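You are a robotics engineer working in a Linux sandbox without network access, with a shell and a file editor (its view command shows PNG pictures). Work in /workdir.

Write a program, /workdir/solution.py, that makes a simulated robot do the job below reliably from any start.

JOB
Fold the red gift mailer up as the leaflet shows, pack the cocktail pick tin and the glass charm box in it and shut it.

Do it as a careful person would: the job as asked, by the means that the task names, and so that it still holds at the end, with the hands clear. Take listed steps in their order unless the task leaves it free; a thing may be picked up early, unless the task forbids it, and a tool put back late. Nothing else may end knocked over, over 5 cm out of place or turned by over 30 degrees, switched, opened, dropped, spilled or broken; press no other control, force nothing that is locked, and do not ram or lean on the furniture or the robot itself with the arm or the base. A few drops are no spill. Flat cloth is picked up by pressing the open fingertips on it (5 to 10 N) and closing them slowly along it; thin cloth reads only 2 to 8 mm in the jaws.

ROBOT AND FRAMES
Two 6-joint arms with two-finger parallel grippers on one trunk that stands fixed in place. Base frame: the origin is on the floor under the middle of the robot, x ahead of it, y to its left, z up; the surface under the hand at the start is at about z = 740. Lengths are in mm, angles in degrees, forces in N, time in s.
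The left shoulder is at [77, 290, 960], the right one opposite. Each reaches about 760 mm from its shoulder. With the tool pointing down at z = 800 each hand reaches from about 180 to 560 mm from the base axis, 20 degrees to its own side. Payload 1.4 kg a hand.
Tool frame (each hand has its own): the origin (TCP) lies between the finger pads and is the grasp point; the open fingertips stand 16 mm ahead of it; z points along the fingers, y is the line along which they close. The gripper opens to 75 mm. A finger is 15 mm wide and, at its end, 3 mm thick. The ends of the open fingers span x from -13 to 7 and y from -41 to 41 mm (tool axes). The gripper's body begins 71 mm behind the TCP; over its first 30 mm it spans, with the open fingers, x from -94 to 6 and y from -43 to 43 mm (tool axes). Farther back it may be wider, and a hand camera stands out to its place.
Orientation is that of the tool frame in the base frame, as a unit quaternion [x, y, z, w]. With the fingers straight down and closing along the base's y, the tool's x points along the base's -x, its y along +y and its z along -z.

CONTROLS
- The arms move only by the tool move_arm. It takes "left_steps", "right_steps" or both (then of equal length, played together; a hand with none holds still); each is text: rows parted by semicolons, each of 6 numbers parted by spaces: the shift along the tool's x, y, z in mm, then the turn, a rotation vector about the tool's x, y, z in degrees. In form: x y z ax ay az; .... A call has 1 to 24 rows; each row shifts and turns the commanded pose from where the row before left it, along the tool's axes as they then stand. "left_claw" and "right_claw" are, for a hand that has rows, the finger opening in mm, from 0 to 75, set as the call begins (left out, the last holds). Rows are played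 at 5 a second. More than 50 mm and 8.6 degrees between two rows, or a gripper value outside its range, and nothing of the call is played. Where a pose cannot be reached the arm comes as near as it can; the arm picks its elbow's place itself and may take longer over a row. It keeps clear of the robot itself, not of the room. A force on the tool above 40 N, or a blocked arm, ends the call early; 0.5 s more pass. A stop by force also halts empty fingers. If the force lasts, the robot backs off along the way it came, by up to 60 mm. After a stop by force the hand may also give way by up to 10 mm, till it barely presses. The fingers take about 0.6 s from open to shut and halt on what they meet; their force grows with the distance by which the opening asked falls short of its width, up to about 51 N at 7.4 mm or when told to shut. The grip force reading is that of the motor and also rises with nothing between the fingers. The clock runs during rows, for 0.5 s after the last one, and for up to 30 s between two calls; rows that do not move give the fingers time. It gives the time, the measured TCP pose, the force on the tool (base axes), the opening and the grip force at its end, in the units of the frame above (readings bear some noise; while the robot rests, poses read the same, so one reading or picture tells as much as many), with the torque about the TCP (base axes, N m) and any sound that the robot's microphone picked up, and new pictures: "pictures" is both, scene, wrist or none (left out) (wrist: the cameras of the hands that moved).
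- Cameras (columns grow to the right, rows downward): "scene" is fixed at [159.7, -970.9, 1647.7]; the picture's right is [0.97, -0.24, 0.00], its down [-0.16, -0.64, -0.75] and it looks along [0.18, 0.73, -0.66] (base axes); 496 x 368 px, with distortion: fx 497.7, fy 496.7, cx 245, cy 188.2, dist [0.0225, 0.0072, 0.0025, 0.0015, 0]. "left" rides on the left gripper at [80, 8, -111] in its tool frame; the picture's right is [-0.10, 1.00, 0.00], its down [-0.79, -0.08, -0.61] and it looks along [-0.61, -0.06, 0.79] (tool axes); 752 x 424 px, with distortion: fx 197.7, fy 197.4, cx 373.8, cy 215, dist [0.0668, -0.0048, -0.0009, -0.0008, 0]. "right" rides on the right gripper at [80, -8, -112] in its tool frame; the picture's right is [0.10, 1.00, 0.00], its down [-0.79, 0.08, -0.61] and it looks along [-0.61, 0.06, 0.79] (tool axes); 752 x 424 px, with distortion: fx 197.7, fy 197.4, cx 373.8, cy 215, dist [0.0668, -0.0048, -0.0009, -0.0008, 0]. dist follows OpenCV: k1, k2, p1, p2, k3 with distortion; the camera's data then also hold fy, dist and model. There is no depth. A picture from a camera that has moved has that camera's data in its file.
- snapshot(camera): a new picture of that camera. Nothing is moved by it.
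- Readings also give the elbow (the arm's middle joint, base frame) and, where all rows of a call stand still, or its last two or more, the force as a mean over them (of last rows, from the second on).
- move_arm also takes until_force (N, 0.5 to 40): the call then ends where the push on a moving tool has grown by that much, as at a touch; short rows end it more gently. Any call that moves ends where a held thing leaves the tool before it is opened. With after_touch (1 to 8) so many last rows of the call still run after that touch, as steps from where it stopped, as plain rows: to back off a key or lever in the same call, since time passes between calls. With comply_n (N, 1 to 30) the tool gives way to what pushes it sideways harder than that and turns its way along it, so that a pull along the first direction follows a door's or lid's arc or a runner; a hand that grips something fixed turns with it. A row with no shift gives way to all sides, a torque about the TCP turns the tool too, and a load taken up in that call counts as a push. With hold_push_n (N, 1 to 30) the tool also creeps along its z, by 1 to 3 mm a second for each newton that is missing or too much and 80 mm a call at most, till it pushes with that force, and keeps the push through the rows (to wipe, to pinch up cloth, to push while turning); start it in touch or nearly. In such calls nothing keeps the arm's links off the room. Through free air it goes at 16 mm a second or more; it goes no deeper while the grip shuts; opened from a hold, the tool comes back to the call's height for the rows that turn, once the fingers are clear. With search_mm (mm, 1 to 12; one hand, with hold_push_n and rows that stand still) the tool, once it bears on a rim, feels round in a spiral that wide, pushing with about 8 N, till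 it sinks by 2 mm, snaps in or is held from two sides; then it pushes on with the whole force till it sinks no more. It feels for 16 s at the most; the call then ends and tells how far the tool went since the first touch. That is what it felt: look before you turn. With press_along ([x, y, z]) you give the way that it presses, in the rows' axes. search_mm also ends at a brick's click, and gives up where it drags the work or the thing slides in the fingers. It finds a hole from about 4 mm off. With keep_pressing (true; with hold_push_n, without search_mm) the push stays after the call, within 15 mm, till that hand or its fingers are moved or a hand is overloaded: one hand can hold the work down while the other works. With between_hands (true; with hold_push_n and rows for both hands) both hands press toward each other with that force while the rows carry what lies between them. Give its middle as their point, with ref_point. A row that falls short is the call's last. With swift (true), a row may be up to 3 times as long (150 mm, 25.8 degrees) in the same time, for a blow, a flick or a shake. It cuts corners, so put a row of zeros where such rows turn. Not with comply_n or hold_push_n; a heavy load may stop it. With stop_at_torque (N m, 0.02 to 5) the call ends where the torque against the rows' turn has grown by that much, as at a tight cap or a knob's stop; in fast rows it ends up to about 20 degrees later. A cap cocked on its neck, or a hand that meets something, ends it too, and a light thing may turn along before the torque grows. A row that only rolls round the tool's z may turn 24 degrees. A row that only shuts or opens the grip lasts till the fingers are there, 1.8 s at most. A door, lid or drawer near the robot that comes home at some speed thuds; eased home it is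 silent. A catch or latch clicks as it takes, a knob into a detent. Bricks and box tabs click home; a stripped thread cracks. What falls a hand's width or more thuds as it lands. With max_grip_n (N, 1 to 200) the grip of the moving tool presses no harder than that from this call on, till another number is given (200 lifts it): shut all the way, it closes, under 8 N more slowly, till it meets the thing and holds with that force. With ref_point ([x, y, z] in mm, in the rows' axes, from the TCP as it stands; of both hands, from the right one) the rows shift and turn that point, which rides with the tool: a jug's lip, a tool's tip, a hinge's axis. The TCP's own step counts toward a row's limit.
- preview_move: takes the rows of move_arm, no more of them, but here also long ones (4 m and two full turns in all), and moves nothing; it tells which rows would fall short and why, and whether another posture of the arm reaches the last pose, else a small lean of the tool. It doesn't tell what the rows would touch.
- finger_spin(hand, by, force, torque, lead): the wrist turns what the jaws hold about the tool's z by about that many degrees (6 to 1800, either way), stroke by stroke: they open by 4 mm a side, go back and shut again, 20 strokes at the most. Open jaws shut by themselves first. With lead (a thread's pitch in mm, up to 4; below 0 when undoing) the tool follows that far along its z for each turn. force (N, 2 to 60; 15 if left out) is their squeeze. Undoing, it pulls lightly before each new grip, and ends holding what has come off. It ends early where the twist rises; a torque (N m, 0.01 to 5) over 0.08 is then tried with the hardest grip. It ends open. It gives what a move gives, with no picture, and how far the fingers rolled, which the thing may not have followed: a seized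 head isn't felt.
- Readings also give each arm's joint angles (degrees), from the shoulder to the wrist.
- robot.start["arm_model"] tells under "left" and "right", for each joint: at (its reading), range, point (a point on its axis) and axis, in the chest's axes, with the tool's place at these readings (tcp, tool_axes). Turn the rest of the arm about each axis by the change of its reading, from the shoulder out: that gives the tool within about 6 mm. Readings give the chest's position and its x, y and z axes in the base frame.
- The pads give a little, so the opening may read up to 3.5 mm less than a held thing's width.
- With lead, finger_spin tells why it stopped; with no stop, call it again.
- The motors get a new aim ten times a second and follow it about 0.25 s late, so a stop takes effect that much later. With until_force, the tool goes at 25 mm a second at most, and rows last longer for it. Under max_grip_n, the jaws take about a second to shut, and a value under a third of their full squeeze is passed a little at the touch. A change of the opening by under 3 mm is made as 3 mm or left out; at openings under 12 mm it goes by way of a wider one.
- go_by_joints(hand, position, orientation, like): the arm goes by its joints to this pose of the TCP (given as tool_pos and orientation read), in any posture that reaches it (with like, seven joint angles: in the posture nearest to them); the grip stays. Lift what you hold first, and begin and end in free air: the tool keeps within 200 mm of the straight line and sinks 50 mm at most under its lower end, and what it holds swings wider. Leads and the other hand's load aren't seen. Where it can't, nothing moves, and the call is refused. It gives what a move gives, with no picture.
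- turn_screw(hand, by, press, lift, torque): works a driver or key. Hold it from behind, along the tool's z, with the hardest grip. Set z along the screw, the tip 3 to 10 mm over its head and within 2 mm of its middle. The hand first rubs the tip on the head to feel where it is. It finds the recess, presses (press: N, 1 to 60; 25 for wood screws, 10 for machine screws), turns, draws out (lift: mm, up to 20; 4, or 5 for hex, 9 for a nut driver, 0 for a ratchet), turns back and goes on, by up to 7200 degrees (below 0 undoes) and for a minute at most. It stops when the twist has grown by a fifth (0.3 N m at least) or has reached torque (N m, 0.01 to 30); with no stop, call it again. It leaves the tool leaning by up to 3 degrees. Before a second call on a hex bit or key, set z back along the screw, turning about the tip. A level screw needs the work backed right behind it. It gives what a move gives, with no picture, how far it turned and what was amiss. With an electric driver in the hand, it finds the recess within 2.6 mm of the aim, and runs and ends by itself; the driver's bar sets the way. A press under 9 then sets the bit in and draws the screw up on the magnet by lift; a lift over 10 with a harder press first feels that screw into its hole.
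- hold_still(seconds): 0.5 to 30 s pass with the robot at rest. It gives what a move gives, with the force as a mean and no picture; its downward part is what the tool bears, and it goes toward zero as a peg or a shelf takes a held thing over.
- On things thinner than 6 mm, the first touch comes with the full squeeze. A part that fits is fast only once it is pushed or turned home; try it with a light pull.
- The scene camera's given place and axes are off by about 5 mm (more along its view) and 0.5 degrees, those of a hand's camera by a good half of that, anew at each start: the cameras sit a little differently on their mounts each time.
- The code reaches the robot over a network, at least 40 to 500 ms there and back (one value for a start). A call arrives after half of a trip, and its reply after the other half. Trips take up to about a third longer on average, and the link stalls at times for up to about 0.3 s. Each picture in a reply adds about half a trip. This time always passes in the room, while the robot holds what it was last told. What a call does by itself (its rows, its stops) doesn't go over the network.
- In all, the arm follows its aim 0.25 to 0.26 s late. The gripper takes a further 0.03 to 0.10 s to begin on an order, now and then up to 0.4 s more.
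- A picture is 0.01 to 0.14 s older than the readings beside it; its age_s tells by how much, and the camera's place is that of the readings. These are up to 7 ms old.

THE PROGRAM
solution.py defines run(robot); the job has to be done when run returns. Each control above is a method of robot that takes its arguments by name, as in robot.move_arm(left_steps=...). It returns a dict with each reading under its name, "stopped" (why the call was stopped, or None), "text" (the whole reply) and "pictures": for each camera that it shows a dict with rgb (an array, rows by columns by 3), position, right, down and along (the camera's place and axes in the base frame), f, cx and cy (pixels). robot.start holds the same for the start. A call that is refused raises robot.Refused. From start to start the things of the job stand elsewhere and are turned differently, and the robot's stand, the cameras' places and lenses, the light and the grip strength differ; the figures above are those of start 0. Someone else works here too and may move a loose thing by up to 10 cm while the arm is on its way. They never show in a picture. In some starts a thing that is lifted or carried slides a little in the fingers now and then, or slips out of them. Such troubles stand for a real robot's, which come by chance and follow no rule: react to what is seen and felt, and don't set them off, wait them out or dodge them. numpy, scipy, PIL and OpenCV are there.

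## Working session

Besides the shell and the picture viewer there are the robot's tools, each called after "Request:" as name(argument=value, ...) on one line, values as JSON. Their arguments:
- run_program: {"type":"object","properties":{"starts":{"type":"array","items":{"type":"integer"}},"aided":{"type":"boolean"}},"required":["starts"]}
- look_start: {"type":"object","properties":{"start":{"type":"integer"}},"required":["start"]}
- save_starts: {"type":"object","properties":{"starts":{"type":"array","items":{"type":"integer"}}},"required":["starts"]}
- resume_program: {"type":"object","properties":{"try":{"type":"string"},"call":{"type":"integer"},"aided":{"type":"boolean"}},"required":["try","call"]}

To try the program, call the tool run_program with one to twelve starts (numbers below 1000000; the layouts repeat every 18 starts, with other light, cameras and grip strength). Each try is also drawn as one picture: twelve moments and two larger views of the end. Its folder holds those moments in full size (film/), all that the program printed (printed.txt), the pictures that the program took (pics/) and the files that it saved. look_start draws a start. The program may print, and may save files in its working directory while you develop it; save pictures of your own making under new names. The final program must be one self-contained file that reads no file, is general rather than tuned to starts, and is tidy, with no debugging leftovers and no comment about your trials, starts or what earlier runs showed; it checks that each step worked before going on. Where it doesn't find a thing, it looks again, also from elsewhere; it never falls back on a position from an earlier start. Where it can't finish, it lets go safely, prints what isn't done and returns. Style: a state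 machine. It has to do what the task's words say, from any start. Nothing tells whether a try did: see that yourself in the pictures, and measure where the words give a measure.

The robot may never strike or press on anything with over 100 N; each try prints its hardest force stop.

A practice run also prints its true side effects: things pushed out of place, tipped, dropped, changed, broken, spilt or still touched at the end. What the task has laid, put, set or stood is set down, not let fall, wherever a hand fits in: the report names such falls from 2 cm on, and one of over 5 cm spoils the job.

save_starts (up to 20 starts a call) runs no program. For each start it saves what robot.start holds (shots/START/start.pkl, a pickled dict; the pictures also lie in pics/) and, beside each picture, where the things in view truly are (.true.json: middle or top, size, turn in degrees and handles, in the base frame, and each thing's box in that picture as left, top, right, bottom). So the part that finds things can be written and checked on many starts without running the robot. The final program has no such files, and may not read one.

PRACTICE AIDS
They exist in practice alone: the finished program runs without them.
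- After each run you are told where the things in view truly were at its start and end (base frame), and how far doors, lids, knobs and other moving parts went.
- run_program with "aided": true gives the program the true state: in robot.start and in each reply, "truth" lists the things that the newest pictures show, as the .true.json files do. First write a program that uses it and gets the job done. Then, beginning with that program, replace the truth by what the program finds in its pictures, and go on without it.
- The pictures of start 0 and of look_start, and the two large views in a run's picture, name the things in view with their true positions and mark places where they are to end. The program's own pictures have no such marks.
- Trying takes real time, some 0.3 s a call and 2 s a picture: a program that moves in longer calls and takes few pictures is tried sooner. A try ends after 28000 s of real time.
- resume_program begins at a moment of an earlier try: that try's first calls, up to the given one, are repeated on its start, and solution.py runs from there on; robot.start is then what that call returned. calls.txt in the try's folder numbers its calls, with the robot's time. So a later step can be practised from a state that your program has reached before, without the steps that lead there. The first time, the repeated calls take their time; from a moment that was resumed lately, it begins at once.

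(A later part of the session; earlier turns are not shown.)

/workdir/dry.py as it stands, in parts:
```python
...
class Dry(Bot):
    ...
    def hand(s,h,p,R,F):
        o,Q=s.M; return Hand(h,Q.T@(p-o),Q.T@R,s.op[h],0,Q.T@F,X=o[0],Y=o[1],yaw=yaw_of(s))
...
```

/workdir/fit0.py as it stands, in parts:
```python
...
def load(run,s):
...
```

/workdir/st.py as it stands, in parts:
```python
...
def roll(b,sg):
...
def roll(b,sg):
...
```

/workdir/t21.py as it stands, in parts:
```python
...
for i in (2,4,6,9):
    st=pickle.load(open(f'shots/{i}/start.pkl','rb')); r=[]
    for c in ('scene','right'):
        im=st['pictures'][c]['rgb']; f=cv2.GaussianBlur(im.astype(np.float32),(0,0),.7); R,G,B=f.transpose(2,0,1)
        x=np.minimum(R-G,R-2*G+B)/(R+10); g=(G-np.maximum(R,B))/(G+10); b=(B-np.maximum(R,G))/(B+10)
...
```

View /workdir/v/a.png

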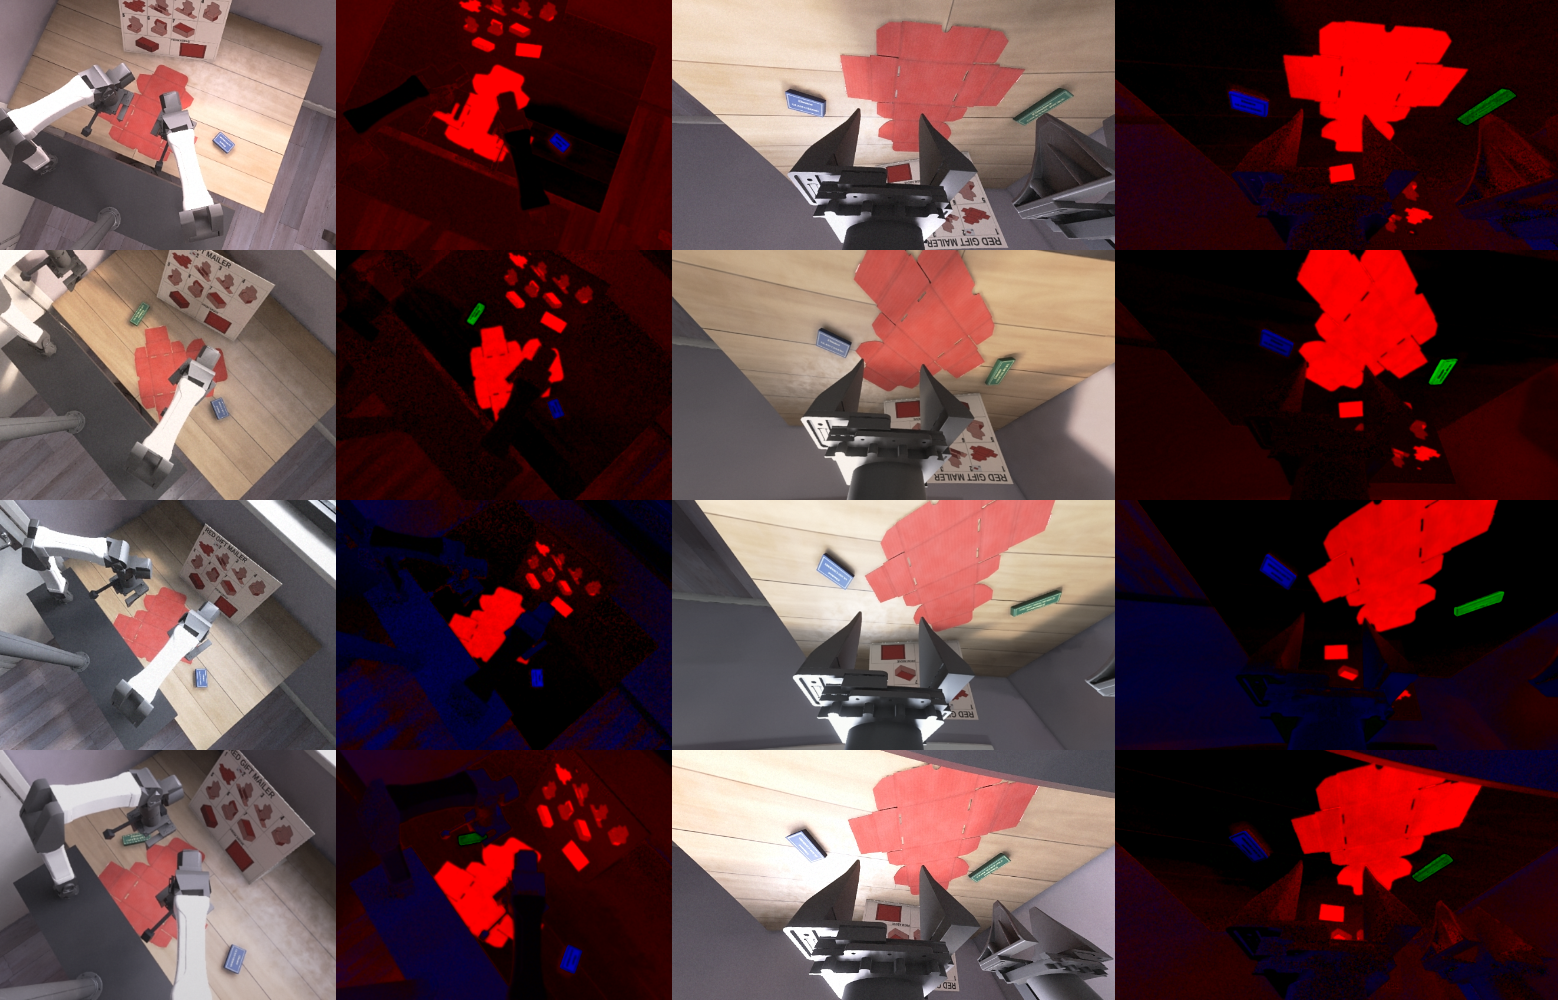

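```bash
mkdir -p /workdir/src && cd /workdir/src && cat > a_math.py <<'E'
"""Folds the red gift mailer, packs the tin and the charm box in it and shuts it.

The job is a state machine (class Job). Each state looks at the mailer, tests
whether its step is done, and either does the step or hands over to the next.
Lengths are in mm, angles in degrees, forces in N. Moves are laid out in the
mailer's frame: u to the right, v toward the lid, z up from the table.
"""
import itertools

import cv2
import numpy as np
from scipy.ndimage import map_coordinates
from scipy.spatial.transform import Rotation

TABLE = 740.0
LEFT, RIGHT = -1, 1
SIDES = (LEFT, RIGHT)
NAME = {LEFT: "left", RIGHT: "right"}


class Trouble(Exception):
    """A step went otherwise than planned."""


# ---------------------------------------------------------------- geometry

def vec(*values):
    return np.array(values, float)


U, V, Z = np.eye(3)
NO_FORCE = np.zeros(3)


def norm(a):
    return float(np.linalg.norm(a))


def unit(a):
    return np.asarray(a, float) / norm(a)


def cos_sin(angle):
    return np.cos(np.radians(angle)), np.sin(np.radians(angle))


def heading(angle):
    return vec(*cos_sin(angle), 0)


def rotation(rotvec):
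    return cv2.Rodrigues(np.radians(np.asarray(rotvec, float)))[0]


def rotvec(matrix):
    return np.degrees(cv2.Rodrigues(matrix)[0].ravel())


def tool(aim, tilt, camera):
    """Fingers down, tilted toward the heading aim; the hand camera lies toward the heading camera."""
    x = heading(camera)
    return rotation(tilt * heading(aim - 90)) @ np.column_stack([x, np.cross(-Z, x), -Z])


def blade(aim, tilt, lean, camera):
    """As tool, with the hand also leaning toward its camera, which lifts its broad body clear."""
    return tool(aim, tilt, camera) @ rotation([0, -lean, 0])


def near_finger(axes, direction, opening):
    """Offset along the tool's y of the finger that trails when the hand moves along direction."""
    return -(opening / 2 + 1) * np.sign(axes[:, 1] @ direction)


E
cat > b_card.py <<'E'
# -------------------------------------------------------------- the mailer

THICK = 2.5


def blank_panels():
    """Each panel of the flat blank: its parent, a point on its crease, the crease's axis, its outline."""
    def mirrored(half):
        return half + [(-u, v) for u, v in half[::-1] if u]

    panels = {
        "base": (None, (0, 0), (0, 0), mirrored([(93.3, -56.5), (93.3, 56.5)])),
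        "front": ("base", (0, -56.5), (-1, 0), mirrored(
            [(0, -109.5), (5, -110.8), (8.7, -114.5), (10, -119.5), (90, -119.5), (90, -56.5)])),
        "back": ("base", (0, 56.5), (1, 0), mirrored([(90, 56.5), (90, 119.5)])),
        "lid": ("back", (0, 119.5), (1, 0), mirrored([(82.3, 119.5), (82.3, 229)])),
        "flap": ("lid", (0, 229), (1, 0), mirrored([(77, 229), (77, 262), (74, 273), (66, 280), (55, 283)])),
    }
    ear = [(90, 59), (141, 59), (141, 101), (116, 115), (90, 117)]
    for side in SIDES:
        for name, parent, crease, outline in (
            ("front ear", "front", 90, [(u, -v) for u, v in ear[::-1]]),
            ("back ear", "back", 90, ear),
            ("outer", "base", 93.3, [(93.3, -56.5), (156.3, -56.5), (156.3, 56.5), (93.3, 56.5)]),
            ("rim", ("outer", side), 156.3, [(156.3, -53), (163.1, -53), (163.1, 53), (156.3, 53)]),
            ("inner", ("rim", side), 163.1, [(163.1, -52.5), (223, -50), (223, 50), (163.1, 52.5)]),
            ("wing", "lid", 82.3,
             [(82.3, 119.5), (100, 125.5), (118, 141), (134.5, 166), (134.5, 201), (82.3, 219)]),
        ):
            panels[name, side] = (parent, (side * crease, 0), (0, -side),
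                                  [(side * u, v) for u, v in outline][::side])
    return panels


def outline_samples(corners, step=5):
    """Points along an anticlockwise outline and their outward normals; zero normals mark the corners."""
    corners = np.array(corners, float)
    points, normals = [], []
    for a, b in zip(corners, np.roll(corners, -1, 0)):
        length, along = norm(b - a), unit(b - a)
        points.append(a)
        normals.append((0, 0))
        if length > 8:
            for t in np.linspace(3.5, length - 3.5, int(length / step)):
                points.append(a + t * along)
                normals.append((along[1], -along[0]))
    return np.pad(points, ((0, 0), (0, 1))), np.pad(np.array(normals, float), ((0, 0), (0, 1)))


PANELS = blank_panels()
SAMPLES = {name: outline_samples(panel[3]) for name, panel in PANELS.items()}


def hangs_on(name, crease):
    return name is not None and (name == crease or hangs_on(PANELS[name][0], crease))


CARRIED = {crease: np.concatenate([np.full(len(SAMPLES[name][0]), hangs_on(name, crease)) for name in PANELS])
           for crease in PANELS}


class Mailer:
    """What is believed of the mailer: its place (x, y, turn) and the angle of each crease."""

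    def __init__(self):
        self.place = vec(380, 0, -90)
        self.angle = dict.fromkeys(PANELS, 0.0)

    def frame(self):
        return vec(*self.place[:2], TABLE), rotation(self.place[2] * Z)

    def panels(self):
        """Axes and origin of each panel's middle plane in the base frame."""
        origin, axes = self.frame()
        placed = {None: (axes, origin + THICK / 2 * Z)}
        for name, (parent, point, axis, _) in PANELS.items():
            axes, origin = placed[parent]
            fold, point = rotation(vec(*axis, 0) * self.angle[name]), vec(*point, 0)
            placed[name] = axes @ fold, origin + axes @ (point - fold @ point)
        del placed[None]
        return placed

    def outlines(self, eye):
        """The outline of the face that each panel turns to the eye."""
        return [(SAMPLES[name][0] + THICK / 2 * np.sign((eye - origin) @ axes[:, 2]) * Z) @ axes.T + origin
                for name, (axes, origin) in self.panels().items()]

    def point(self, name, u, v):
        """Where a point of the flat blank now lies, in the mailer's frame."""
        (origin, frame), (axes, offset) = self.frame(), self.panels()[name]
        return frame.T @ (axes @ vec(u, v, 0) + offset - origin)


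class Item:
    """A small box of one colour that is to be packed."""

    def __init__(self, name, colour, size):
        self.name, self.colour, self.size = name, colour, vec(*size)
        self.place = vec(400, 0, 0)
        self.floor = 0.0

    def corners(self):
        box = np.array([(-1, -1, 0), (1, -1, 0), (1, 1, 0), (-1, 1, 0)]) * self.size / 2
        return box @ rotation(self.place[2] * Z).T + vec(*self.place[:2], TABLE + self.floor)

    def outlines(self, eye):
        low = self.corners()
        high = low + self.size[2] * Z
        return [high] + [np.array([low[i - 1], low[i], high[i], high[i - 1]]) for i in range(4)]


E
cat > c_vision.py <<'E'
# ------------------------------------------------------------------ vision

class View:
    """A picture with its camera's place, and the solids of the robot that may hide things in it.

    doubt tells how far off the camera may be: along the base axes (mm) and about them (degrees).
    """

    def __init__(self, picture, axes, eye, doubt, solids):
        self.lens = {key: picture[key] for key in ("f", "fy", "cx", "cy", "dist")}
        self.axes, self.eye, self.doubt = axes, eye, np.repeat(doubt, 3)
        r, g, b = cv2.GaussianBlur(picture["rgb"].astype(np.float32), (0, 0), 0.7).transpose(2, 0, 1)
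        self.chroma = np.minimum(r - g, r - 2 * g + b)
        self.redness = self.chroma / (r + 10)
        self.hidden = np.zeros(r.shape, np.uint8)
        for solid in solids:
            ahead = self.in_front(solid)
            if ahead.sum() > 2:
                cv2.fillConvexPoly(self.hidden, cv2.convexHull(np.int32(self.project(solid[ahead]))), 1)
        shades = {"red": (self.redness - 0.3) / 0.08,
                  "green": ((g - np.maximum(r, b)) / (g + 10) - 0.08) / 0.05,
                  "blue": ((b - np.maximum(r, g)) / (b + 10) - 0.17) / 0.06}
        self.evidence = {}
        for colour, shade in shades.items():
            shade = np.clip(shade, -1, 1)
            self.evidence[colour] = np.where((self.hidden > 0) & (shade < 0), 0, shade).astype(np.float32)
        self.evidence["red"][(shades["green"] > 0) | (shades["blue"] > 1)] = 0

    def in_front(self, points):
        local = (points - self.eye) @ self.axes
        return local[..., 2] > 0.3 * np.linalg.norm(local, axis=-1)

    def project(self, points):
        local = (points - self.eye) @ self.axes
        depth = np.maximum(local[..., 2], 0.3 * np.hypot(local[..., 0], local[..., 1]) + 1e-6)
        x, y = local[..., 0] / depth, local[..., 1] / depth
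        k1, k2, p1, p2, k3 = self.lens["dist"]
        r2 = np.minimum(x * x + y * y, 6)
        gain = 1 + k1 * r2 + k2 * r2 ** 2 + k3 * r2 ** 3
        return np.stack([
            self.lens["f"] * (x * gain + 2 * p1 * x * y + p2 * (r2 + 2 * x * x)) + self.lens["cx"],
            self.lens["fy"] * (y * gain + 2 * p2 * x * y + p1 * (r2 + 2 * y * y)) + self.lens["cy"]], -1)

    def pixel_size(self, thing):
        return norm(vec(*thing.place[:2], TABLE) - self.eye) / self.lens["f"]

    def silhouette(self, thing):
        outlines = thing.outlines(self.eye)
        ends = np.cumsum([len(outline) for outline in outlines])[:-1]
        return filled(self.hidden.shape, np.split(self.project(np.vstack(outlines)), ends))

    def table_map(self, colour, xs, ys):
        """The evidence of a colour, laid out on a grid on the table."""
        grid = np.stack(np.broadcast_arrays(xs[None], ys[:, None], TABLE), -1)
        pixels = self.project(grid).astype(np.float32)
        return cv2.remap(self.evidence[colour], pixels, None, cv2.INTER_LINEAR) * self.in_front(grid)

    def find_edges(self, mailer, reach):
        """Pairs points of the mailer's silhouette with the nearest borders of red in the picture."""
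        points = np.vstack(mailer.outlines(self.eye))
        placed = mailer.panels()
        outward = np.vstack([SAMPLES[name][1] @ placed[name][0].T for name in PANELS])
        along = np.vstack([np.cross(Z, SAMPLES[name][1]) @ placed[name][0].T for name in PANELS])
        pixels = self.project(points)
        tangent = self.project(points + along) - pixels
        spacing = np.linalg.norm(tangent, axis=1)
        normal = tangent[:, ::-1] * (1, -1) / (spacing[:, None] + 1e-9)
        normal *= np.sign(((self.project(points + outward) - pixels) * normal).sum(1))[:, None]

        def sample(image, offsets, order=0):
            at = pixels[:, None] + offsets[..., None] * normal[:, None]
            return map_coordinates(image, [at[..., 1], at[..., 0]], order=order, mode="nearest")

        free = self.in_front(points) & (spacing > 0.05)
        free &= ~sample(self.silhouette(mailer), vec(2, 3.5)).any(1)
        steps = np.arange(-reach - 1, reach + 1.1, 0.5)
        profile = sample(self.chroma, steps, 1)
        drop = profile[:, :-4] - profile[:, 4:]
        best = (drop * (1 - 0.3 * abs(steps[2:-2]) / reach)).argmax(1)
        peak = np.clip(best, 1, drop.shape[1] - 2)
        a, b, c = (drop[np.arange(len(peak)), peak + i] for i in (-1, 0, 1))
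        offset = steps[peak + 2] + np.clip(0.25 * (a - c) / np.minimum(a - 2 * b + c, -1e-6), -0.5, 0.5)
        found = pixels + offset[:, None] * normal
        across = offset[:, None] + vec(-2, 2.5)
        redness = sample(self.redness, across, 1)
        free &= ((found > 4) & (found < vec(*self.hidden.shape[::-1]) - 5)).all(1)
        free &= ~sample(self.hidden, across).any(1)
        good = free & (best == peak) & (redness[:, 0] > 0.3) & (redness[:, 1] < 0.27)
        return good, found[good], normal[good], np.minimum(1, 1.25 * spacing[good]), free.sum()


def filled(shape, polygons):
    mask = np.zeros(shape, np.uint8)
    for polygon in polygons:
        cv2.fillPoly(mask, [np.int32(np.round(polygon * 16))], 1, shift=4)
    return mask


def search(thing, views, colour, span, turns, step, radius, pull=0.0):
    """Moves the thing to where it covers most of its colour. Returns the share of it that is seen there."""
    half, shifts = int(radius / step), int(span / step)
    grid = np.arange(-half - shifts, half + shifts + 1) * step
    start = thing.place.copy()
    maps = [view.table_map(colour, start[0] + grid, start[1] + grid) for view in views]
    offsets = np.arange(-shifts, shifts + 1) * step
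    best = (-np.inf, 0, start)
    for turn in turns:
        thing.place = start + (0, 0, turn)
        total, shares = -pull * (np.hypot(offsets[None], offsets[:, None]) + abs(turn)), []
        for view, seen in zip(views, maps):
            eye = view.eye
            shadows = [eye[:2] + (p[:, :2] - eye[:2]) * (eye[2] - TABLE) / np.maximum(eye[2] - p[:, 2:], 20)
                       for p in thing.outlines(eye)]
            shape = filled((2 * half + 1,) * 2, [(shadow - start[:2]) / step + half for shadow in shadows])
            shares.append(cv2.matchTemplate(seen, shape.astype(np.float32), cv2.TM_CCORR) / max(shape.sum(), 1))
            total = total + shares[-1]
        i, j = np.unravel_index(total.argmax(), total.shape)
        if total[i, j] > best[0]:
            best = total[i, j], max(share[i, j] for share in shares), start + (offsets[j], offsets[i], turn)
    thing.place = best[2]
    return best[1]


def overlap(mailer, views):
    """Area of red that the mailer covers, less the area of other things that it covers (mm^2)."""
    return sum(float((view.evidence["red"] * view.silhouette(mailer)).sum()) * view.pixel_size(mailer) ** 2
               for view in views)


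def scan(mailer, views, crease, angles):
    """Gives a crease the angle that fits best; the believed one stands unless the pictures speak against it."""
    believed, scores = mailer.angle[crease], {}
    for angle in (believed, *angles):
        mailer.angle[crease] = angle
        scores[angle] = overlap(mailer, views) - 30 * np.sqrt(abs(angle - believed))
    mailer.angle[crease] = max(scores, key=scores.get)


def refine(mailer, views, creases=(), reaches=(8, 5, 3), place_doubt=10.0):
    """Least squares on the silhouette: the mailer's place, the given creases, and the cameras within their doubt.

    Returns the share of the silhouette that lies on a border of red, and the information on the unknowns.
    """
    first = 3 + len(creases)
    doubt = np.concatenate([[place_doubt] * 3, [8.0] * len(creases), *(np.r_[view.doubt, 0.2] for view in views)])
    moved = np.zeros(len(doubt))
    for reach in reaches:
        matches = [view.find_edges(mailer, reach) for view in views]
        for _ in range(2):
            info, pull, placed = np.diag(doubt ** -2.0), moved / doubt ** 2, mailer.panels()
            on_border = 0
            for k, (view, (good, found, normal, weight, _)) in enumerate(zip(views, matches)):
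                points = np.vstack(mailer.outlines(view.eye))[good]
                pixels, column = view.project(points), first + 7 * k
                slope = np.stack([((view.project(points + 0.1 * e) - pixels) * normal).sum(1) * 10
                                  for e in np.eye(3)], 1)
                jacobian = np.zeros((len(points), len(doubt)))
                jacobian[:, :2] = slope[:, :2]
                jacobian[:, 2] = np.radians(np.cross(points - mailer.frame()[0], slope)[:, 2])
                for i, crease in enumerate(creases):
                    (axes, origin), (_, point, axis, _) = placed[crease], PANELS[crease]
                    torque = np.cross(points - origin - axes @ vec(*point, 0), slope) @ (axes @ vec(*axis, 0))
                    jacobian[:, 3 + i] = np.radians(torque) * CARRIED[crease][good]
                jacobian[:, column:column + 3] = -slope
                jacobian[:, column + 3:column + 6] = -np.radians(np.cross(points - view.eye, slope))
                jacobian[:, column + 6] = 1
                error = ((pixels - found) * normal).sum(1) + moved[column + 6]
                weight = weight / (1 + (error / (0.25 * reach)) ** 2)
                info += jacobian.T @ (weight[:, None] * jacobian)
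                pull += jacobian.T @ (weight * error)
                on_border += (abs(error) < 1.5).sum()
            step = -np.linalg.solve(info, pull)
            moved += step
            mailer.place = mailer.place + step[:3]
            for crease, change in zip(creases, step[3:]):
                mailer.angle[crease] += change
            for view, change in zip(views, step[first:].reshape(-1, 7)):
                view.eye, view.axes = view.eye + change[:3], rotation(change[3:6]) @ view.axes
    return on_border / max(40, sum(match[4] for match in matches)), info


def find_item(item, views, span):
    """Looks for an item within span of its believed place; tells whether it is seen."""
    believed = item.place.copy()
    share = search(item, views, item.colour, span, range(-90, 90, 15), 5, 100)
    if share > 0.15:
        share = search(item, views, item.colour, 9, np.arange(-10, 11, 2.0), 1.5, 100)
    if share < 0.3:
        item.place = believed
    return share >= 0.3


E
cat > d_rig.py <<'E'
# ---------------------------------------------------------------- the arms

JOINTS = [0, 1, 3, 4, 5, 6]
FINGERTIP = vec(0, 0, 16)
SERVO_GAIN = vec(80, 80, 80, 10, 10, 10)            # N m per radian
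LINK_FLEX = vec(0.05, 0.03, 0.08, 0.55, 0.3, 0.3)   # degrees per N m that the readings miss
FRICTION_LAG = vec(0.4, 0.8, 0.6, 0.45, 0.45, 0.35)  # degrees


def solid(points):
    """A convex solid, as points along the lines between its corners."""
    return np.array([a + (b - a) * t for a, b in itertools.combinations(np.array(points, float), 2)
                     for t in (0, 0.25, 0.5, 0.75, 1)])


def block(xs, ys, zs):
    return solid(list(itertools.product(xs, ys, zs)))


FINGER = solid([(x, y, 19) for x in (-10, 10) for y in (-3, 6)]
               + [(x, y, -58) for x in (-100, 10) for y in (-3, 32)])
PALM = block((-100, 12), (-75, 75), (-56, -100))
WRIST = block((-85, -5), (-40, 40), (-100, -210))
CAMERA = block((0, 115), (-32, 32), (-92, -148))
JOINT = block((-45, 45), (-45, 45), (-45, 45))
TRUNK = block((-100, 166), (-430, 430), (790, 878))


class Step:
    """A waypoint in the mailer's frame: a fingertip's place, the tool's axes and the force it is to exert.

    finger is the offset of that fingertip along the tool's y.
    """

    def __init__(self, at, axes, force=NO_FORCE, finger=0.0):
        self.at, self.axes, self.finger = np.array(at, float), axes, finger
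        self.force = np.array(force, float)


class Arm:
    """An arm's kinematics, its calibration, and the soft joints' give and lag."""

    def __init__(self, side, start):
        self.side, self.name = side, NAME[side]
        model, chest = start["arm_model"][self.name], np.array(start["chest position"])
        self.zero = np.array(model["at"])[JOINTS]
        self.points = np.array(model["point"])[JOINTS] + chest
        self.axes = np.array([unit(axis) for axis in np.array(model["axis"])[JOINTS]])
        self.tcp = np.array(model["tcp"]) + chest
        self.tool_axes = Rotation.from_matrix(np.array(model["tool_axes"]).T).as_matrix()
        self.calibration = np.zeros(12)   # joint offsets, then the camera's shift and turn on its mount
        self.lag, self.trim, self.torque = np.zeros(6), np.zeros(6), np.zeros(6)
        self.nudge = np.zeros(3)
        self.read(start)
        self.restart()

    def read(self, reply):
        self.pose = (np.array(reply[self.name + "_tool_pos"], float),
                     Rotation.from_quat(reply[self.name + "_orientation"]).as_matrix())
        self.joints = self.inverse(*self.pose, np.array(reply[self.name + "_joint angles"])[JOINTS])
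        self.opening = reply[self.name + "_opening"]

    def restart(self):
        """Takes the present pose as the commanded one."""
        self.command, self.aimed_joints = self.pose, self.joints
        self.torque, self.nudge = np.zeros(6), np.zeros(3)
        place, axes = self.true_pose()
        self.aim = place + axes @ FINGERTIP, axes, NO_FORCE

    def chain(self, joints):
        """The TCP, the tool's axes, and each joint's point and axis."""
        turn, shift, points, axes = np.eye(3), np.zeros(3), [], []
        for point, axis, angle in zip(self.points, self.axes, joints - self.zero):
            points.append(turn @ point + shift)
            axes.append(turn @ axis)
            joint = rotation(axis * angle)
            shift, turn = shift + turn @ (point - joint @ point), turn @ joint
        return turn @ self.tcp + shift, turn @ self.tool_axes, np.array(points), np.array(axes)

    def inverse(self, place, tool_axes, joints):
        joints = np.array(joints, float)
        for _ in range(30):
            now, now_axes, points, axes = self.chain(joints)
            error = np.r_[place - now, 3 * rotvec(tool_axes @ now_axes.T)]
            if error @ error < 1e-4:
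                break
            jacobian = np.vstack([np.radians(np.cross(axes, now - points)).T, 3 * axes.T])
            step = np.linalg.solve(jacobian.T @ jacobian + 1e-3 * np.eye(6), jacobian.T @ error)
            joints += step * min(1, 25 / abs(step).max())
        return joints

    def sag(self, joints):
        """How far the links bend under their own weight, as joint angles."""
        _, tool_axes, p, axes = self.chain(joints)
        masses = vec(0, 1.2, 1.0, 0.45, 0.4, 0.7)[:, None]
        centres = np.array([p[0], (p[1] + p[2]) / 2, (p[2] + p[3]) / 2, p[4], p[5], p[5] + 40 * tool_axes[:, 2]])
        moments = np.array([(masses[i:] * (centres[i:] - p[i])).sum(0) for i in range(6)])
        return 9.81e-3 * np.cross(moments, axes)[:, 2] * LINK_FLEX * (0, 1, 1, 1, 1, 0)

    def true_pose(self):
        return self.chain(self.joints + self.calibration[:6] + self.sag(self.joints) - self.torque * LINK_FLEX)[:2]

    def levers(self, joints):
        """Joint torque (N m) for each newton at the fingertips."""
        place, tool_axes, points, axes = self.chain(joints)
        return np.cross(axes, place + tool_axes @ FINGERTIP - points) / 1000

    def stiffness(self):
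        levers = self.levers(self.joints)
        return np.linalg.inv(levers.T @ (levers / SERVO_GAIN[:, None])) / 1000

    def joints_for(self, tip, axes, near):
        """The joint readings at which the fingertips truly lie at tip."""
        true = self.inverse(tip - axes @ FINGERTIP, axes, near + self.calibration[:6])
        return true - self.calibration[:6] - self.sag(true)

    def plan(self, goals, stride, twist):
        """Rows that carry the fingertips through the goals, leading them so far as to exert each goal's force."""
        tip, axes, force = self.aim
        joints, rows = self.joints_for(tip, axes, self.joints), []
        for goal_tip, goal_axes, goal_force in goals:
            turn = rotvec(axes.T @ goal_axes)
            count = max(norm(goal_tip - tip) / stride, norm(turn) / twist, norm(goal_force - force) / 2.5)
            for t in np.linspace(0, 1, max(1, int(np.ceil(count - 0.05))) + 1)[1:]:
                before = joints
                joints = self.joints_for(tip + (goal_tip - tip) * t, axes @ rotation(turn * t), joints)
                self.lag = np.clip(self.lag + 2 * (joints - before), -FRICTION_LAG, FRICTION_LAG)
                self.torque = self.bearable(joints, self.levers(joints) @ (force + (goal_force - force) * t))
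                lead = np.degrees(self.torque / SERVO_GAIN) + self.torque * LINK_FLEX + self.lag + self.trim
                rows += self.rows_to(*self.chain(joints + lead)[:2])
            tip, axes, force = goal_tip, goal_axes, goal_force
        self.aim, self.aimed_joints = (tip, axes, force), joints
        return rows

    def bearable(self, joints, torque):
        """Scales torque down so that the command stays within the lead that the controller allows."""
        (place, axes), (led, led_axes) = self.chain(joints)[:2], self.chain(joints + np.degrees(torque / SERVO_GAIN))[:2]
        return torque / max(1, norm(led - place) / 118, norm(rotvec(axes.T @ led_axes)) / 22.5)

    def rows_to(self, place, axes):
        now, now_axes = self.command
        turn = rotvec(now_axes.T @ axes)
        count = max(1, int(np.ceil(max(norm(place - now) / 49, norm(turn) / 8.5))))
        self.command = place, axes
        return [np.r_[(now_axes @ rotation(turn * i / count)).T @ (place - now) / count, turn / count]
                for i in range(count)]

    def mount(self, picture):
        """The hand camera's given axes and place in the tool's frame."""
        (place, axes), (camera, eye) = self.pose, given_camera(picture)
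        return axes.T @ camera, axes.T @ (eye - place)

    def camera(self, mount, joints, calibration):
        place, axes = self.chain(joints + calibration[:6] + self.sag(joints))[:2]
        return axes @ rotation(calibration[9:]) @ mount[0], place + axes @ (mount[1] + calibration[6:9])

    def solids(self, own_camera):
        place, axes = self.true_pose()
        finger = FINGER + self.opening / 2 * V
        parts = [finger, finger * (1, -1, 1), PALM, WRIST] + ([] if own_camera else [CAMERA])
        points = self.chain(self.joints)[2]
        links = [] if own_camera else [np.vstack([JOINT + a, JOINT + b]) for a, b in zip(points[1:], points[2:])]
        return [part @ axes.T + place for part in parts] + links


def given_camera(picture):
    return np.column_stack([picture["right"], picture["down"], picture["along"]]), np.array(picture["position"], float)


class Rig:
    """Moves the fingertips in the mailer's frame and takes calibrated pictures."""

    def __init__(self, robot, mailer):
        self.robot, self.mailer, self.reply = robot, mailer, robot.start
        self.arms = {side: Arm(side, robot.start) for side in SIDES}
        self.scene = given_camera(robot.start["pictures"]["scene"])
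        self.sightings = []
        self.clicks = 0

    def call(self, control, **arguments):
        try:
            self.reply = getattr(self.robot, control)(**arguments)
        except self.robot.Refused as refusal:
            for arm in self.arms.values():
                arm.restart()
            raise Trouble(f"a move was refused: {refusal}") from refusal
        for arm in self.arms.values():
            arm.read(self.reply)
        self.clicks += sum(line.count("click") for line in self.reply["text"].split("\n") if line.startswith("heard"))
        DEV.called(self, control, arguments)  #D

    def tip(self, side, finger=0.0):
        (origin, frame), (place, axes) = self.mailer.frame(), self.arms[side].true_pose()
        return frame.T @ (place + axes @ (FINGERTIP + finger * V) - origin)

    def axes(self, side):
        """The aimed axes of a tool."""
        return self.mailer.frame()[1].T @ self.arms[side].aim[1]

    def fixed(self, at, axes):
        """A waypoint that is given from the foot of the robot, as for a mailer that lies square."""
        origin, frame = self.mailer.frame()
        square = rotation(-90 * Z)
        return Step(frame.T @ (square @ vec(*at) + TABLE * Z - origin), frame.T @ square @ axes)

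    def go(self, ways, claws=None, stride=35, twist=7.5, rest=0, grip=None, pictures=None, retry=True):
        """Plays a waypoint, or a list of them, for each hand in ways; claws are finger openings by hand."""
        origin, frame = self.mailer.frame()
        ways = {side: way if isinstance(way, list) else [way] for side, way in ways.items()}
        rows = {side: self.arms[side].plan(
            [(origin + frame @ (step.at - step.finger * step.axes[:, 1]), frame @ step.axes, frame @ step.force)
             for step in way], stride, twist) for side, way in ways.items()}
        count = max(map(len, rows.values())) + rest
        for first in range(0, count, 24):
            arguments = {NAME[side] + "_claw": float(opening) for side, opening in (claws or {}).items()}
            for side, own in rows.items():
                part = (own + [np.zeros(6)] * count)[first:min(count, first + 24)]
                arguments[NAME[side] + "_steps"] = ";".join(" ".join(f"{x:.3f}" for x in row) for row in part)
            if grip:
                arguments["max_grip_n"] = grip
            if pictures and first + 24 >= count:
                arguments["pictures"] = pictures
            self.call("move_arm", **arguments)
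            stopped = self.reply["stopped"] or ("out of reach" in self.reply["text"] and "a pose was out of reach")
            if stopped:
                for side in rows:
                    self.arms[side].restart()
                if retry and "left the tool" in stopped:
                    ends = {side: way[-1] for side, way in ways.items()}
                    return self.go(ends, claws, stride, twist, rest, grip, pictures, False)
                raise Trouble(stopped)

    def claw(self, sides, opening, grip=200, rows=3):
        """Sets the fingers while the hands keep still."""
        arguments = {"max_grip_n": grip}
        for side in sides:
            arguments[NAME[side] + "_steps"] = ";".join(["0 0 0 0 0 0"] * rows)
            arguments[NAME[side] + "_claw"] = float(opening)
        self.call("move_arm", **arguments)
        if self.reply["stopped"]:
            for side in sides:
                self.arms[side].restart()

    def settle(self, ways, within=1.5, **options):
        """Goes as go does, then trims away what the soft joints fell short by."""
        self.go(ways, **options)
        ends = {side: way[-1] if isinstance(way, list) else way for side, way in ways.items()}
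        off = [side for side, end in ends.items() if norm(end.at - self.tip(side, end.finger)) > within]
        for side in off:
            arm = self.arms[side]
            arm.trim = np.clip(arm.trim + 0.8 * (arm.aimed_joints - arm.joints), -2.5, 2.5)
        if off:
            self.go({side: ends[side] for side in off})

    def track(self, steps, limit=4, gain=0.6, level=False, **options):
        """Goes to one waypoint a hand, and builds up a small extra force against the error that is left."""
        self.go({side: Step(step.at, step.axes, step.force + self.arms[side].nudge, step.finger)
                 for side, step in steps.items()}, **options)
        frame, keep = self.mailer.frame()[1], vec(1, 1, not level)
        for side, step in steps.items():
            arm = self.arms[side]
            error = keep * (step.at - self.tip(side, step.finger))
            nudge = arm.nudge + gain * keep * (frame.T @ arm.stiffness() @ frame @ error)
            arm.nudge = nudge / max(1, norm(nudge) / limit)

    def relax(self, *sides):
        for side in sides:
            self.arms[side].nudge = np.zeros(3)

    def lift(self, sides, height):
        """Takes the force off the hands and raises them."""
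        self.relax(*sides)
        self.go({side: [Step(self.tip(side) + rise * Z, self.axes(side)) for rise in (0, height)] for side in sides})

    def wait(self, seconds):
        self.call("hold_still", seconds=seconds)

    def views(self, doubt=(1.5, 0.4)):
        """The pictures of the last move, by camera, with the hand cameras where the calibration puts them."""
        views = {}
        for name, picture in self.reply["pictures"].items():
            solids = [TRUNK] + [part for arm in self.arms.values() for part in arm.solids(arm.name == name)]
            if name == "scene":
                views[name] = View(picture, *self.scene, (0.5, 0.03), solids)
            for side, arm in self.arms.items():
                if arm.name == name:
                    camera = arm.camera(arm.mount(picture), arm.joints, arm.calibration)
                    views[side] = View(picture, *camera, doubt, solids)
        return views

    def sight(self, side):
        """Fits the last picture of a hand camera to the flat blank and keeps it for the calibration."""
        view, arm = self.views((15, 4))[side], self.arms[side]
        share, info = refine(self.mailer, [view], reaches=(32, 22, 14, 8, 4, 3), place_doubt=1e-3)
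        DEV.sighted(self, side, view, share)  #D
        if share > 0.7:
            spread = np.linalg.inv(info)[3:9, 3:9] + np.diag(vec(0.8, 0.8, 0.8, 0.2, 0.2, 0.2) ** 2)
            self.sightings.append((side, arm.mount(self.reply["pictures"][arm.name]), arm.joints,
                                   view.axes, view.eye, np.linalg.inv(np.linalg.cholesky(spread))))

    def calibrate(self):
        """Solves for both arms' calibrations and for the shift and turn by which the scene camera is off."""
        pivot = vec(350, 0, TABLE)
        doubt = np.r_[np.tile([1.5, 1.5, 1.5, 2.5, 2, 2.5, 1.5, 1.5, 2, 0.3, 0.3, 0.3], 2), 8, 8, 0.7]

        def corrected(axes, eye, x):
            turn = rotation(x[26] * Z)
            return turn @ axes, pivot + turn @ (eye - pivot) + vec(*x[24:26], 0)

        def errors(x):
            parts = [x / doubt]
            for side, mount, joints, axes, eye, weight in self.sightings:
                axes, eye = corrected(axes, eye, x)
                own_axes, own_eye = self.arms[side].camera(mount, joints, x[:12] if side == LEFT else x[12:24])
                error = weight @ np.r_[own_eye - eye, rotvec(own_axes @ axes.T)]
                parts.append(error / (1 + error @ error / 50) ** 0.25)
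            return np.concatenate(parts)

        x = np.r_[self.arms[LEFT].calibration, self.arms[RIGHT].calibration, 0, 0, 0]
        for _ in range(5):
            error = errors(x)
            jacobian = np.stack([(errors(x + 0.02 * e) - error) / 0.02 for e in np.eye(27)], 1)
            x -= np.linalg.lstsq(jacobian, error, rcond=None)[0]
        DEV.log("calibration", x[:12], x[12:24], x[24:], np.linalg.norm(errors(x)[27:].reshape(-1, 6), axis=1))  #D
        self.arms[LEFT].calibration, self.arms[RIGHT].calibration = x[:12], x[12:24]
        self.scene = corrected(*self.scene, x)
        self.sightings = [(*old[:3], *corrected(*old[3:5], x), old[5]) for old in self.sightings]
        self.mailer.place = np.r_[corrected(np.eye(3), self.mailer.frame()[0], x)[1][:2], self.mailer.place[2] + x[26]]


E
cd /workdir && cat > t22.py <<'E'
import pickle,time,json
for f in ('a_math','b_card','c_vision','d_rig'): exec(compile(open(f'src/{f}.py').read(),f,'exec'))
np.set_printoptions(precision=1,suppress=True,linewidth=200)
class DEV:
    sighted=staticmethod(lambda r,s,v,sh: print(f'   {NAME[s][0]} {sh:.2f}',v.eye-given_camera(r.reply['pictures'][NAME[s]])[1],rotvec(v.axes@given_camera(r.reply['pictures'][NAME[s]])[0].T),end='')); log=staticmethod(lambda *a:None)
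lay=pickle.load(open('lay.pkl','rb'))
for i in range(18):
    class R: start=pickle.load(open(f'shots/{i}/start.pkl','rb'))
    t=time.time(); m=Mailer(); rig=Rig(R,m); vs=rig.views(); sc=vs['scene']; sh=search(m,list(vs.values()),'red',300,range(-180,180,8),6,300); p0=m.place.copy()
    sc.doubt=np.repeat((6,.5),3); f,_=refine(m,[sc],reaches=(10,6,4,3),place_doubt=50)
    o=''
    for it,T in ((Item('tin','green',(115,42,18)),lay[i][3]),(Item('box','blue',(85,52,20)),lay[i][4])):
        ok=find_item(it,list(vs.values()),600); e=it.place-T; e[2]=(e[2]+90)%180-90; o+=f' {ok:d}{e}'
    print(i,f'{sh:.2f} {f:.2f}',m.place-lay[i][:3],o,f'{time.time()-t:.1f}s',end=''); rig.sight(LEFT); rig.sight(RIGHT); print()
E
python3 t22.py
```

```text
0 0.81 1.00 [-2.2 -9.8 -0. ]  0[  39. -320.   -8.] 1[-8.5 -8.   0. ] 0.7s   l 1.00 [  0.3 -12.8  -5.4] [ 0.6 -1.2  0.6]   r 1.00 [-7.6 -3.6 -9.1] [-0.1 -2.  -1.4]
1 0.82 0.97 [5.5 2.7 0.6]  0[ -10. -389.   -1.] 1[-0.5  9.   0. ] 0.5s   l 1.00 [12.1 10.   6.7] [ 1.1  3.2 -1. ]   r 1.00 [12.7 -3.  -5.3] [-2.2  1.6  0.8]
2 0.78 1.00 [-7.5 -1.8  0. ]  0[ -11. -360.   25.] 0[ -2. 323. -70.] 0.5s   l 1.00 [0.1 7.2 3.2] [ 1.6  3.9 -0.6]   r 1.00 [-14.9  12.9  -8.3] [ 1.9 -3.1 -4.3]
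3 0.88 1.00 [-3.8 -0.9  0. ]  0[ -24. -456.  -88.] 1[-1.5  0.   7. ] 0.6s   l 0.99 [-7.  -2.3 -4.3] [-0.6 -2.4  3.2]   r 0.99 [0.8 8.7 1.6] [0.  2.6 0.3]
4 0.75 0.99 [3.9 0.5 0.5]  0[ -63. -204.  -16.] 0[-32. 363. -69.] 0.6s   l 1.00 [ 0.9 -1.8  3.7] [-0.1 -1.5  0.3]   r 0.99 [-1.6 -2.1 -1.4] [ 0.4 -2.7  3.1]
5 0.91 1.00 [ 0.5 -6.4  0.4]  1[15.5 10.  -1. ] 0[ 86. 351.   1.] 0.6s   l 1.00 [  3.6 -11.1  -3.4] [3.7 0.4 1.7]   r 0.99 [ 9.  -7.9 -4. ] [-1.   1.2  2.1]
6 0.73 1.00 [-10.8  -3.2  -0.2]  0[  -5. -275.   53.] 1[-13.5  -2.5   2. ] 0.5s   l 0.98 [-9.7 -2.8  0.5] [-1.1  1.6  1.2]   r 1.00 [-20.2   3.4  -6.3] [ 0.4 -3.7  0. ]
7 0.85 1.00 [-11.1  -1.2  -0.5]  0[ -95. -467.  -14.] 0[-86. 268. -85.] 0.6s   l 0.98 [-12.2  -0.8  -8.9] [-0.3 -1.6 -1.9]   r 0.99 [-14.8   1.3  -1.9] [ 0.9 -1.5 -0.2]
8 0.87 1.00 [-3.4  4.8  0.1]  0[ -86. -500.   88.] 0[-56. 222. -85.] 0.5s   l 1.00 [-4.4 15.7 -9.3] [ 0.3 -1.7 -4.7]   r 1.00 [ -1.3   6.9 -11.5] [ 3.  -2.1 -0.5]
9 0.72 1.00 [-11.4  -2.4   0.4]  0[  24. -374.   24.] 0[ 12. 214. -30.] 0.5s   l 1.00 [-21.9   0.2  -7.3] [ 1.2 -2.6 -2.5]   r 0.94 [-12.4   0.3  -8.2] [ 1.4 -0.6  3.9]
10 0.76 1.00 [-8.9 -2.4  0.2]  0[ -13. -258.   40.] 1[ 2.  5. -8.] 0.5s   l 1.00 [-10.9  -0.4  -4.9] [ 0.5 -1.6 -2.4]   r 1.00 [-9.5 -2.4  4. ] [-0.2  1.  -2.1]
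11 0.76 1.00 [ 4.2 -4.2  0.3]  0[  20. -416.   87.] 1[-3. -1. -8.] 0.5s   l 1.00 [ 3.8 -4.2 -5.4] [ 0.6 -1.1 -2.4]   r 1.00 [ 4.9 -9.   0.9] [-0.5  0.8  3. ]
12 0.80 1.00 [-5.6 -5.4  0.1]  1[ -4.5 -10.5  -1. ] 0[ 49. 399. -68.] 0.6s   l 1.00 [ 2.8 -5.6 -2.7] [3.1 1.2 1.6]   r 0.99 [-1.9 -4.4 -2.6] [-0.2  0.9  0.2]
13 0.84 0.99 [-4.9 -1.1 -0.1]  0[-108. -275.   32.] 0[-84. 308. -47.] 0.6s   l 1.00 [3.9 5.9 6.6] [ 1.9  4.  -1.1]   r 1.00 [-8.3 -3.8 -6.9] [-0.5 -1.8  3.1]
14 0.85 1.00 [-12.6  -8.3  -0.8]  0[  -9. -259.   43.] 1[ -6.  -8. -16.] 0.6s   l 1.00 [-6.4 -4.3  3.4] [ 1.6  1.8 -1.4]   r 1.00 [-17.7 -17.    0.6] [-1.   0.5  4.3]
15 0.89 1.00 [-10.1  -0.4   0.5]  1[-12.  10.  -1.] 0[  1. 287.   4.] 0.5s   l 1.00 [-8.4  3.2 -5.7] [-1.4 -1.3  0. ]   r 0.17 [ 14.6 -42.7  17.7] [ 1.   0.6 -0.2]
16 0.89 1.00 [ 1.5  5.1 -0.3]  0[ -79. -395.   -8.] 1[ -2.   5. -11.] 0.6s   l 1.00 [ 19.1 -11.8  -8. ] [-1.4  3.4  2.4]   r 0.99 [-3.5  7.4  3.1] [-0.1 -0.4  0.9]
17 0.83 1.00 [-8.7  0.2  0.1]  0[  35. -291.  -25.] 1[-8.5 -2.  -1. ] 0.6s   l 1.00 [-14.   -4.3  -1.4] [ 0.7 -0.4  1.7]   r 1.00 [-7.4  1.5 -4.8] [ 0.6 -0.  -0.2]
```

```bash
cd /workdir; ls; ls src; wc -l src/*; ls runs | tail -5
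```

```text
avg.npy
cam.py
col0.py
col1.py
col2.py
colS.pkl
colx.npy
crop.py
dry.py
e1.py
e10.py
e11.py
e12.py
e13.py
e14.py
e15.py
e16.py
e17.py
e18.py
e19.py
e2.py
e20.py
e21.py
e22.py
e23.py
e24.py
e25.py
e26.py
e27.py
e28.py
e29.py
e3.py
e30.py
e31.py
e32.py
e33.py
e34.py
e35.py
e36.py
e37.py
e38.py
e39.py
e4.py
e40.py
e41.py
e42.py
e5.py
e6.py
e7.py
e8.py
e9.py
fit0.py
fit1.py
fits.pkl
geo0.py
kin.py
lastpics.py
lay.pkl
leaf.pkl
lg.py
lib0.py
lib1.py
model.py
mont.py
o.sh
oo.sh
out.txt
pics
plan.py
runs
shots
solution.py
src
st.py
st_077.py
start0
t1.py
t10.py
t11.py
t12.py
t13.py
t14.py
t15.py
t16.py
t17.py
t18.py
t19.py
t2.py
t20.py
t21.py
t22.py
t3.py
t4.py
t5.py
t6.py
t7.py
t8.py
t9.py
v
a_math.py
b_card.py
c_vision.py
d_rig.py
   74 src/a_math.py
  111 src/b_card.py
  192 src/c_vision.py
  330 src/d_rig.py
  707 total
073_start10
074_start10
075_start10
076_start10
077_start10
```

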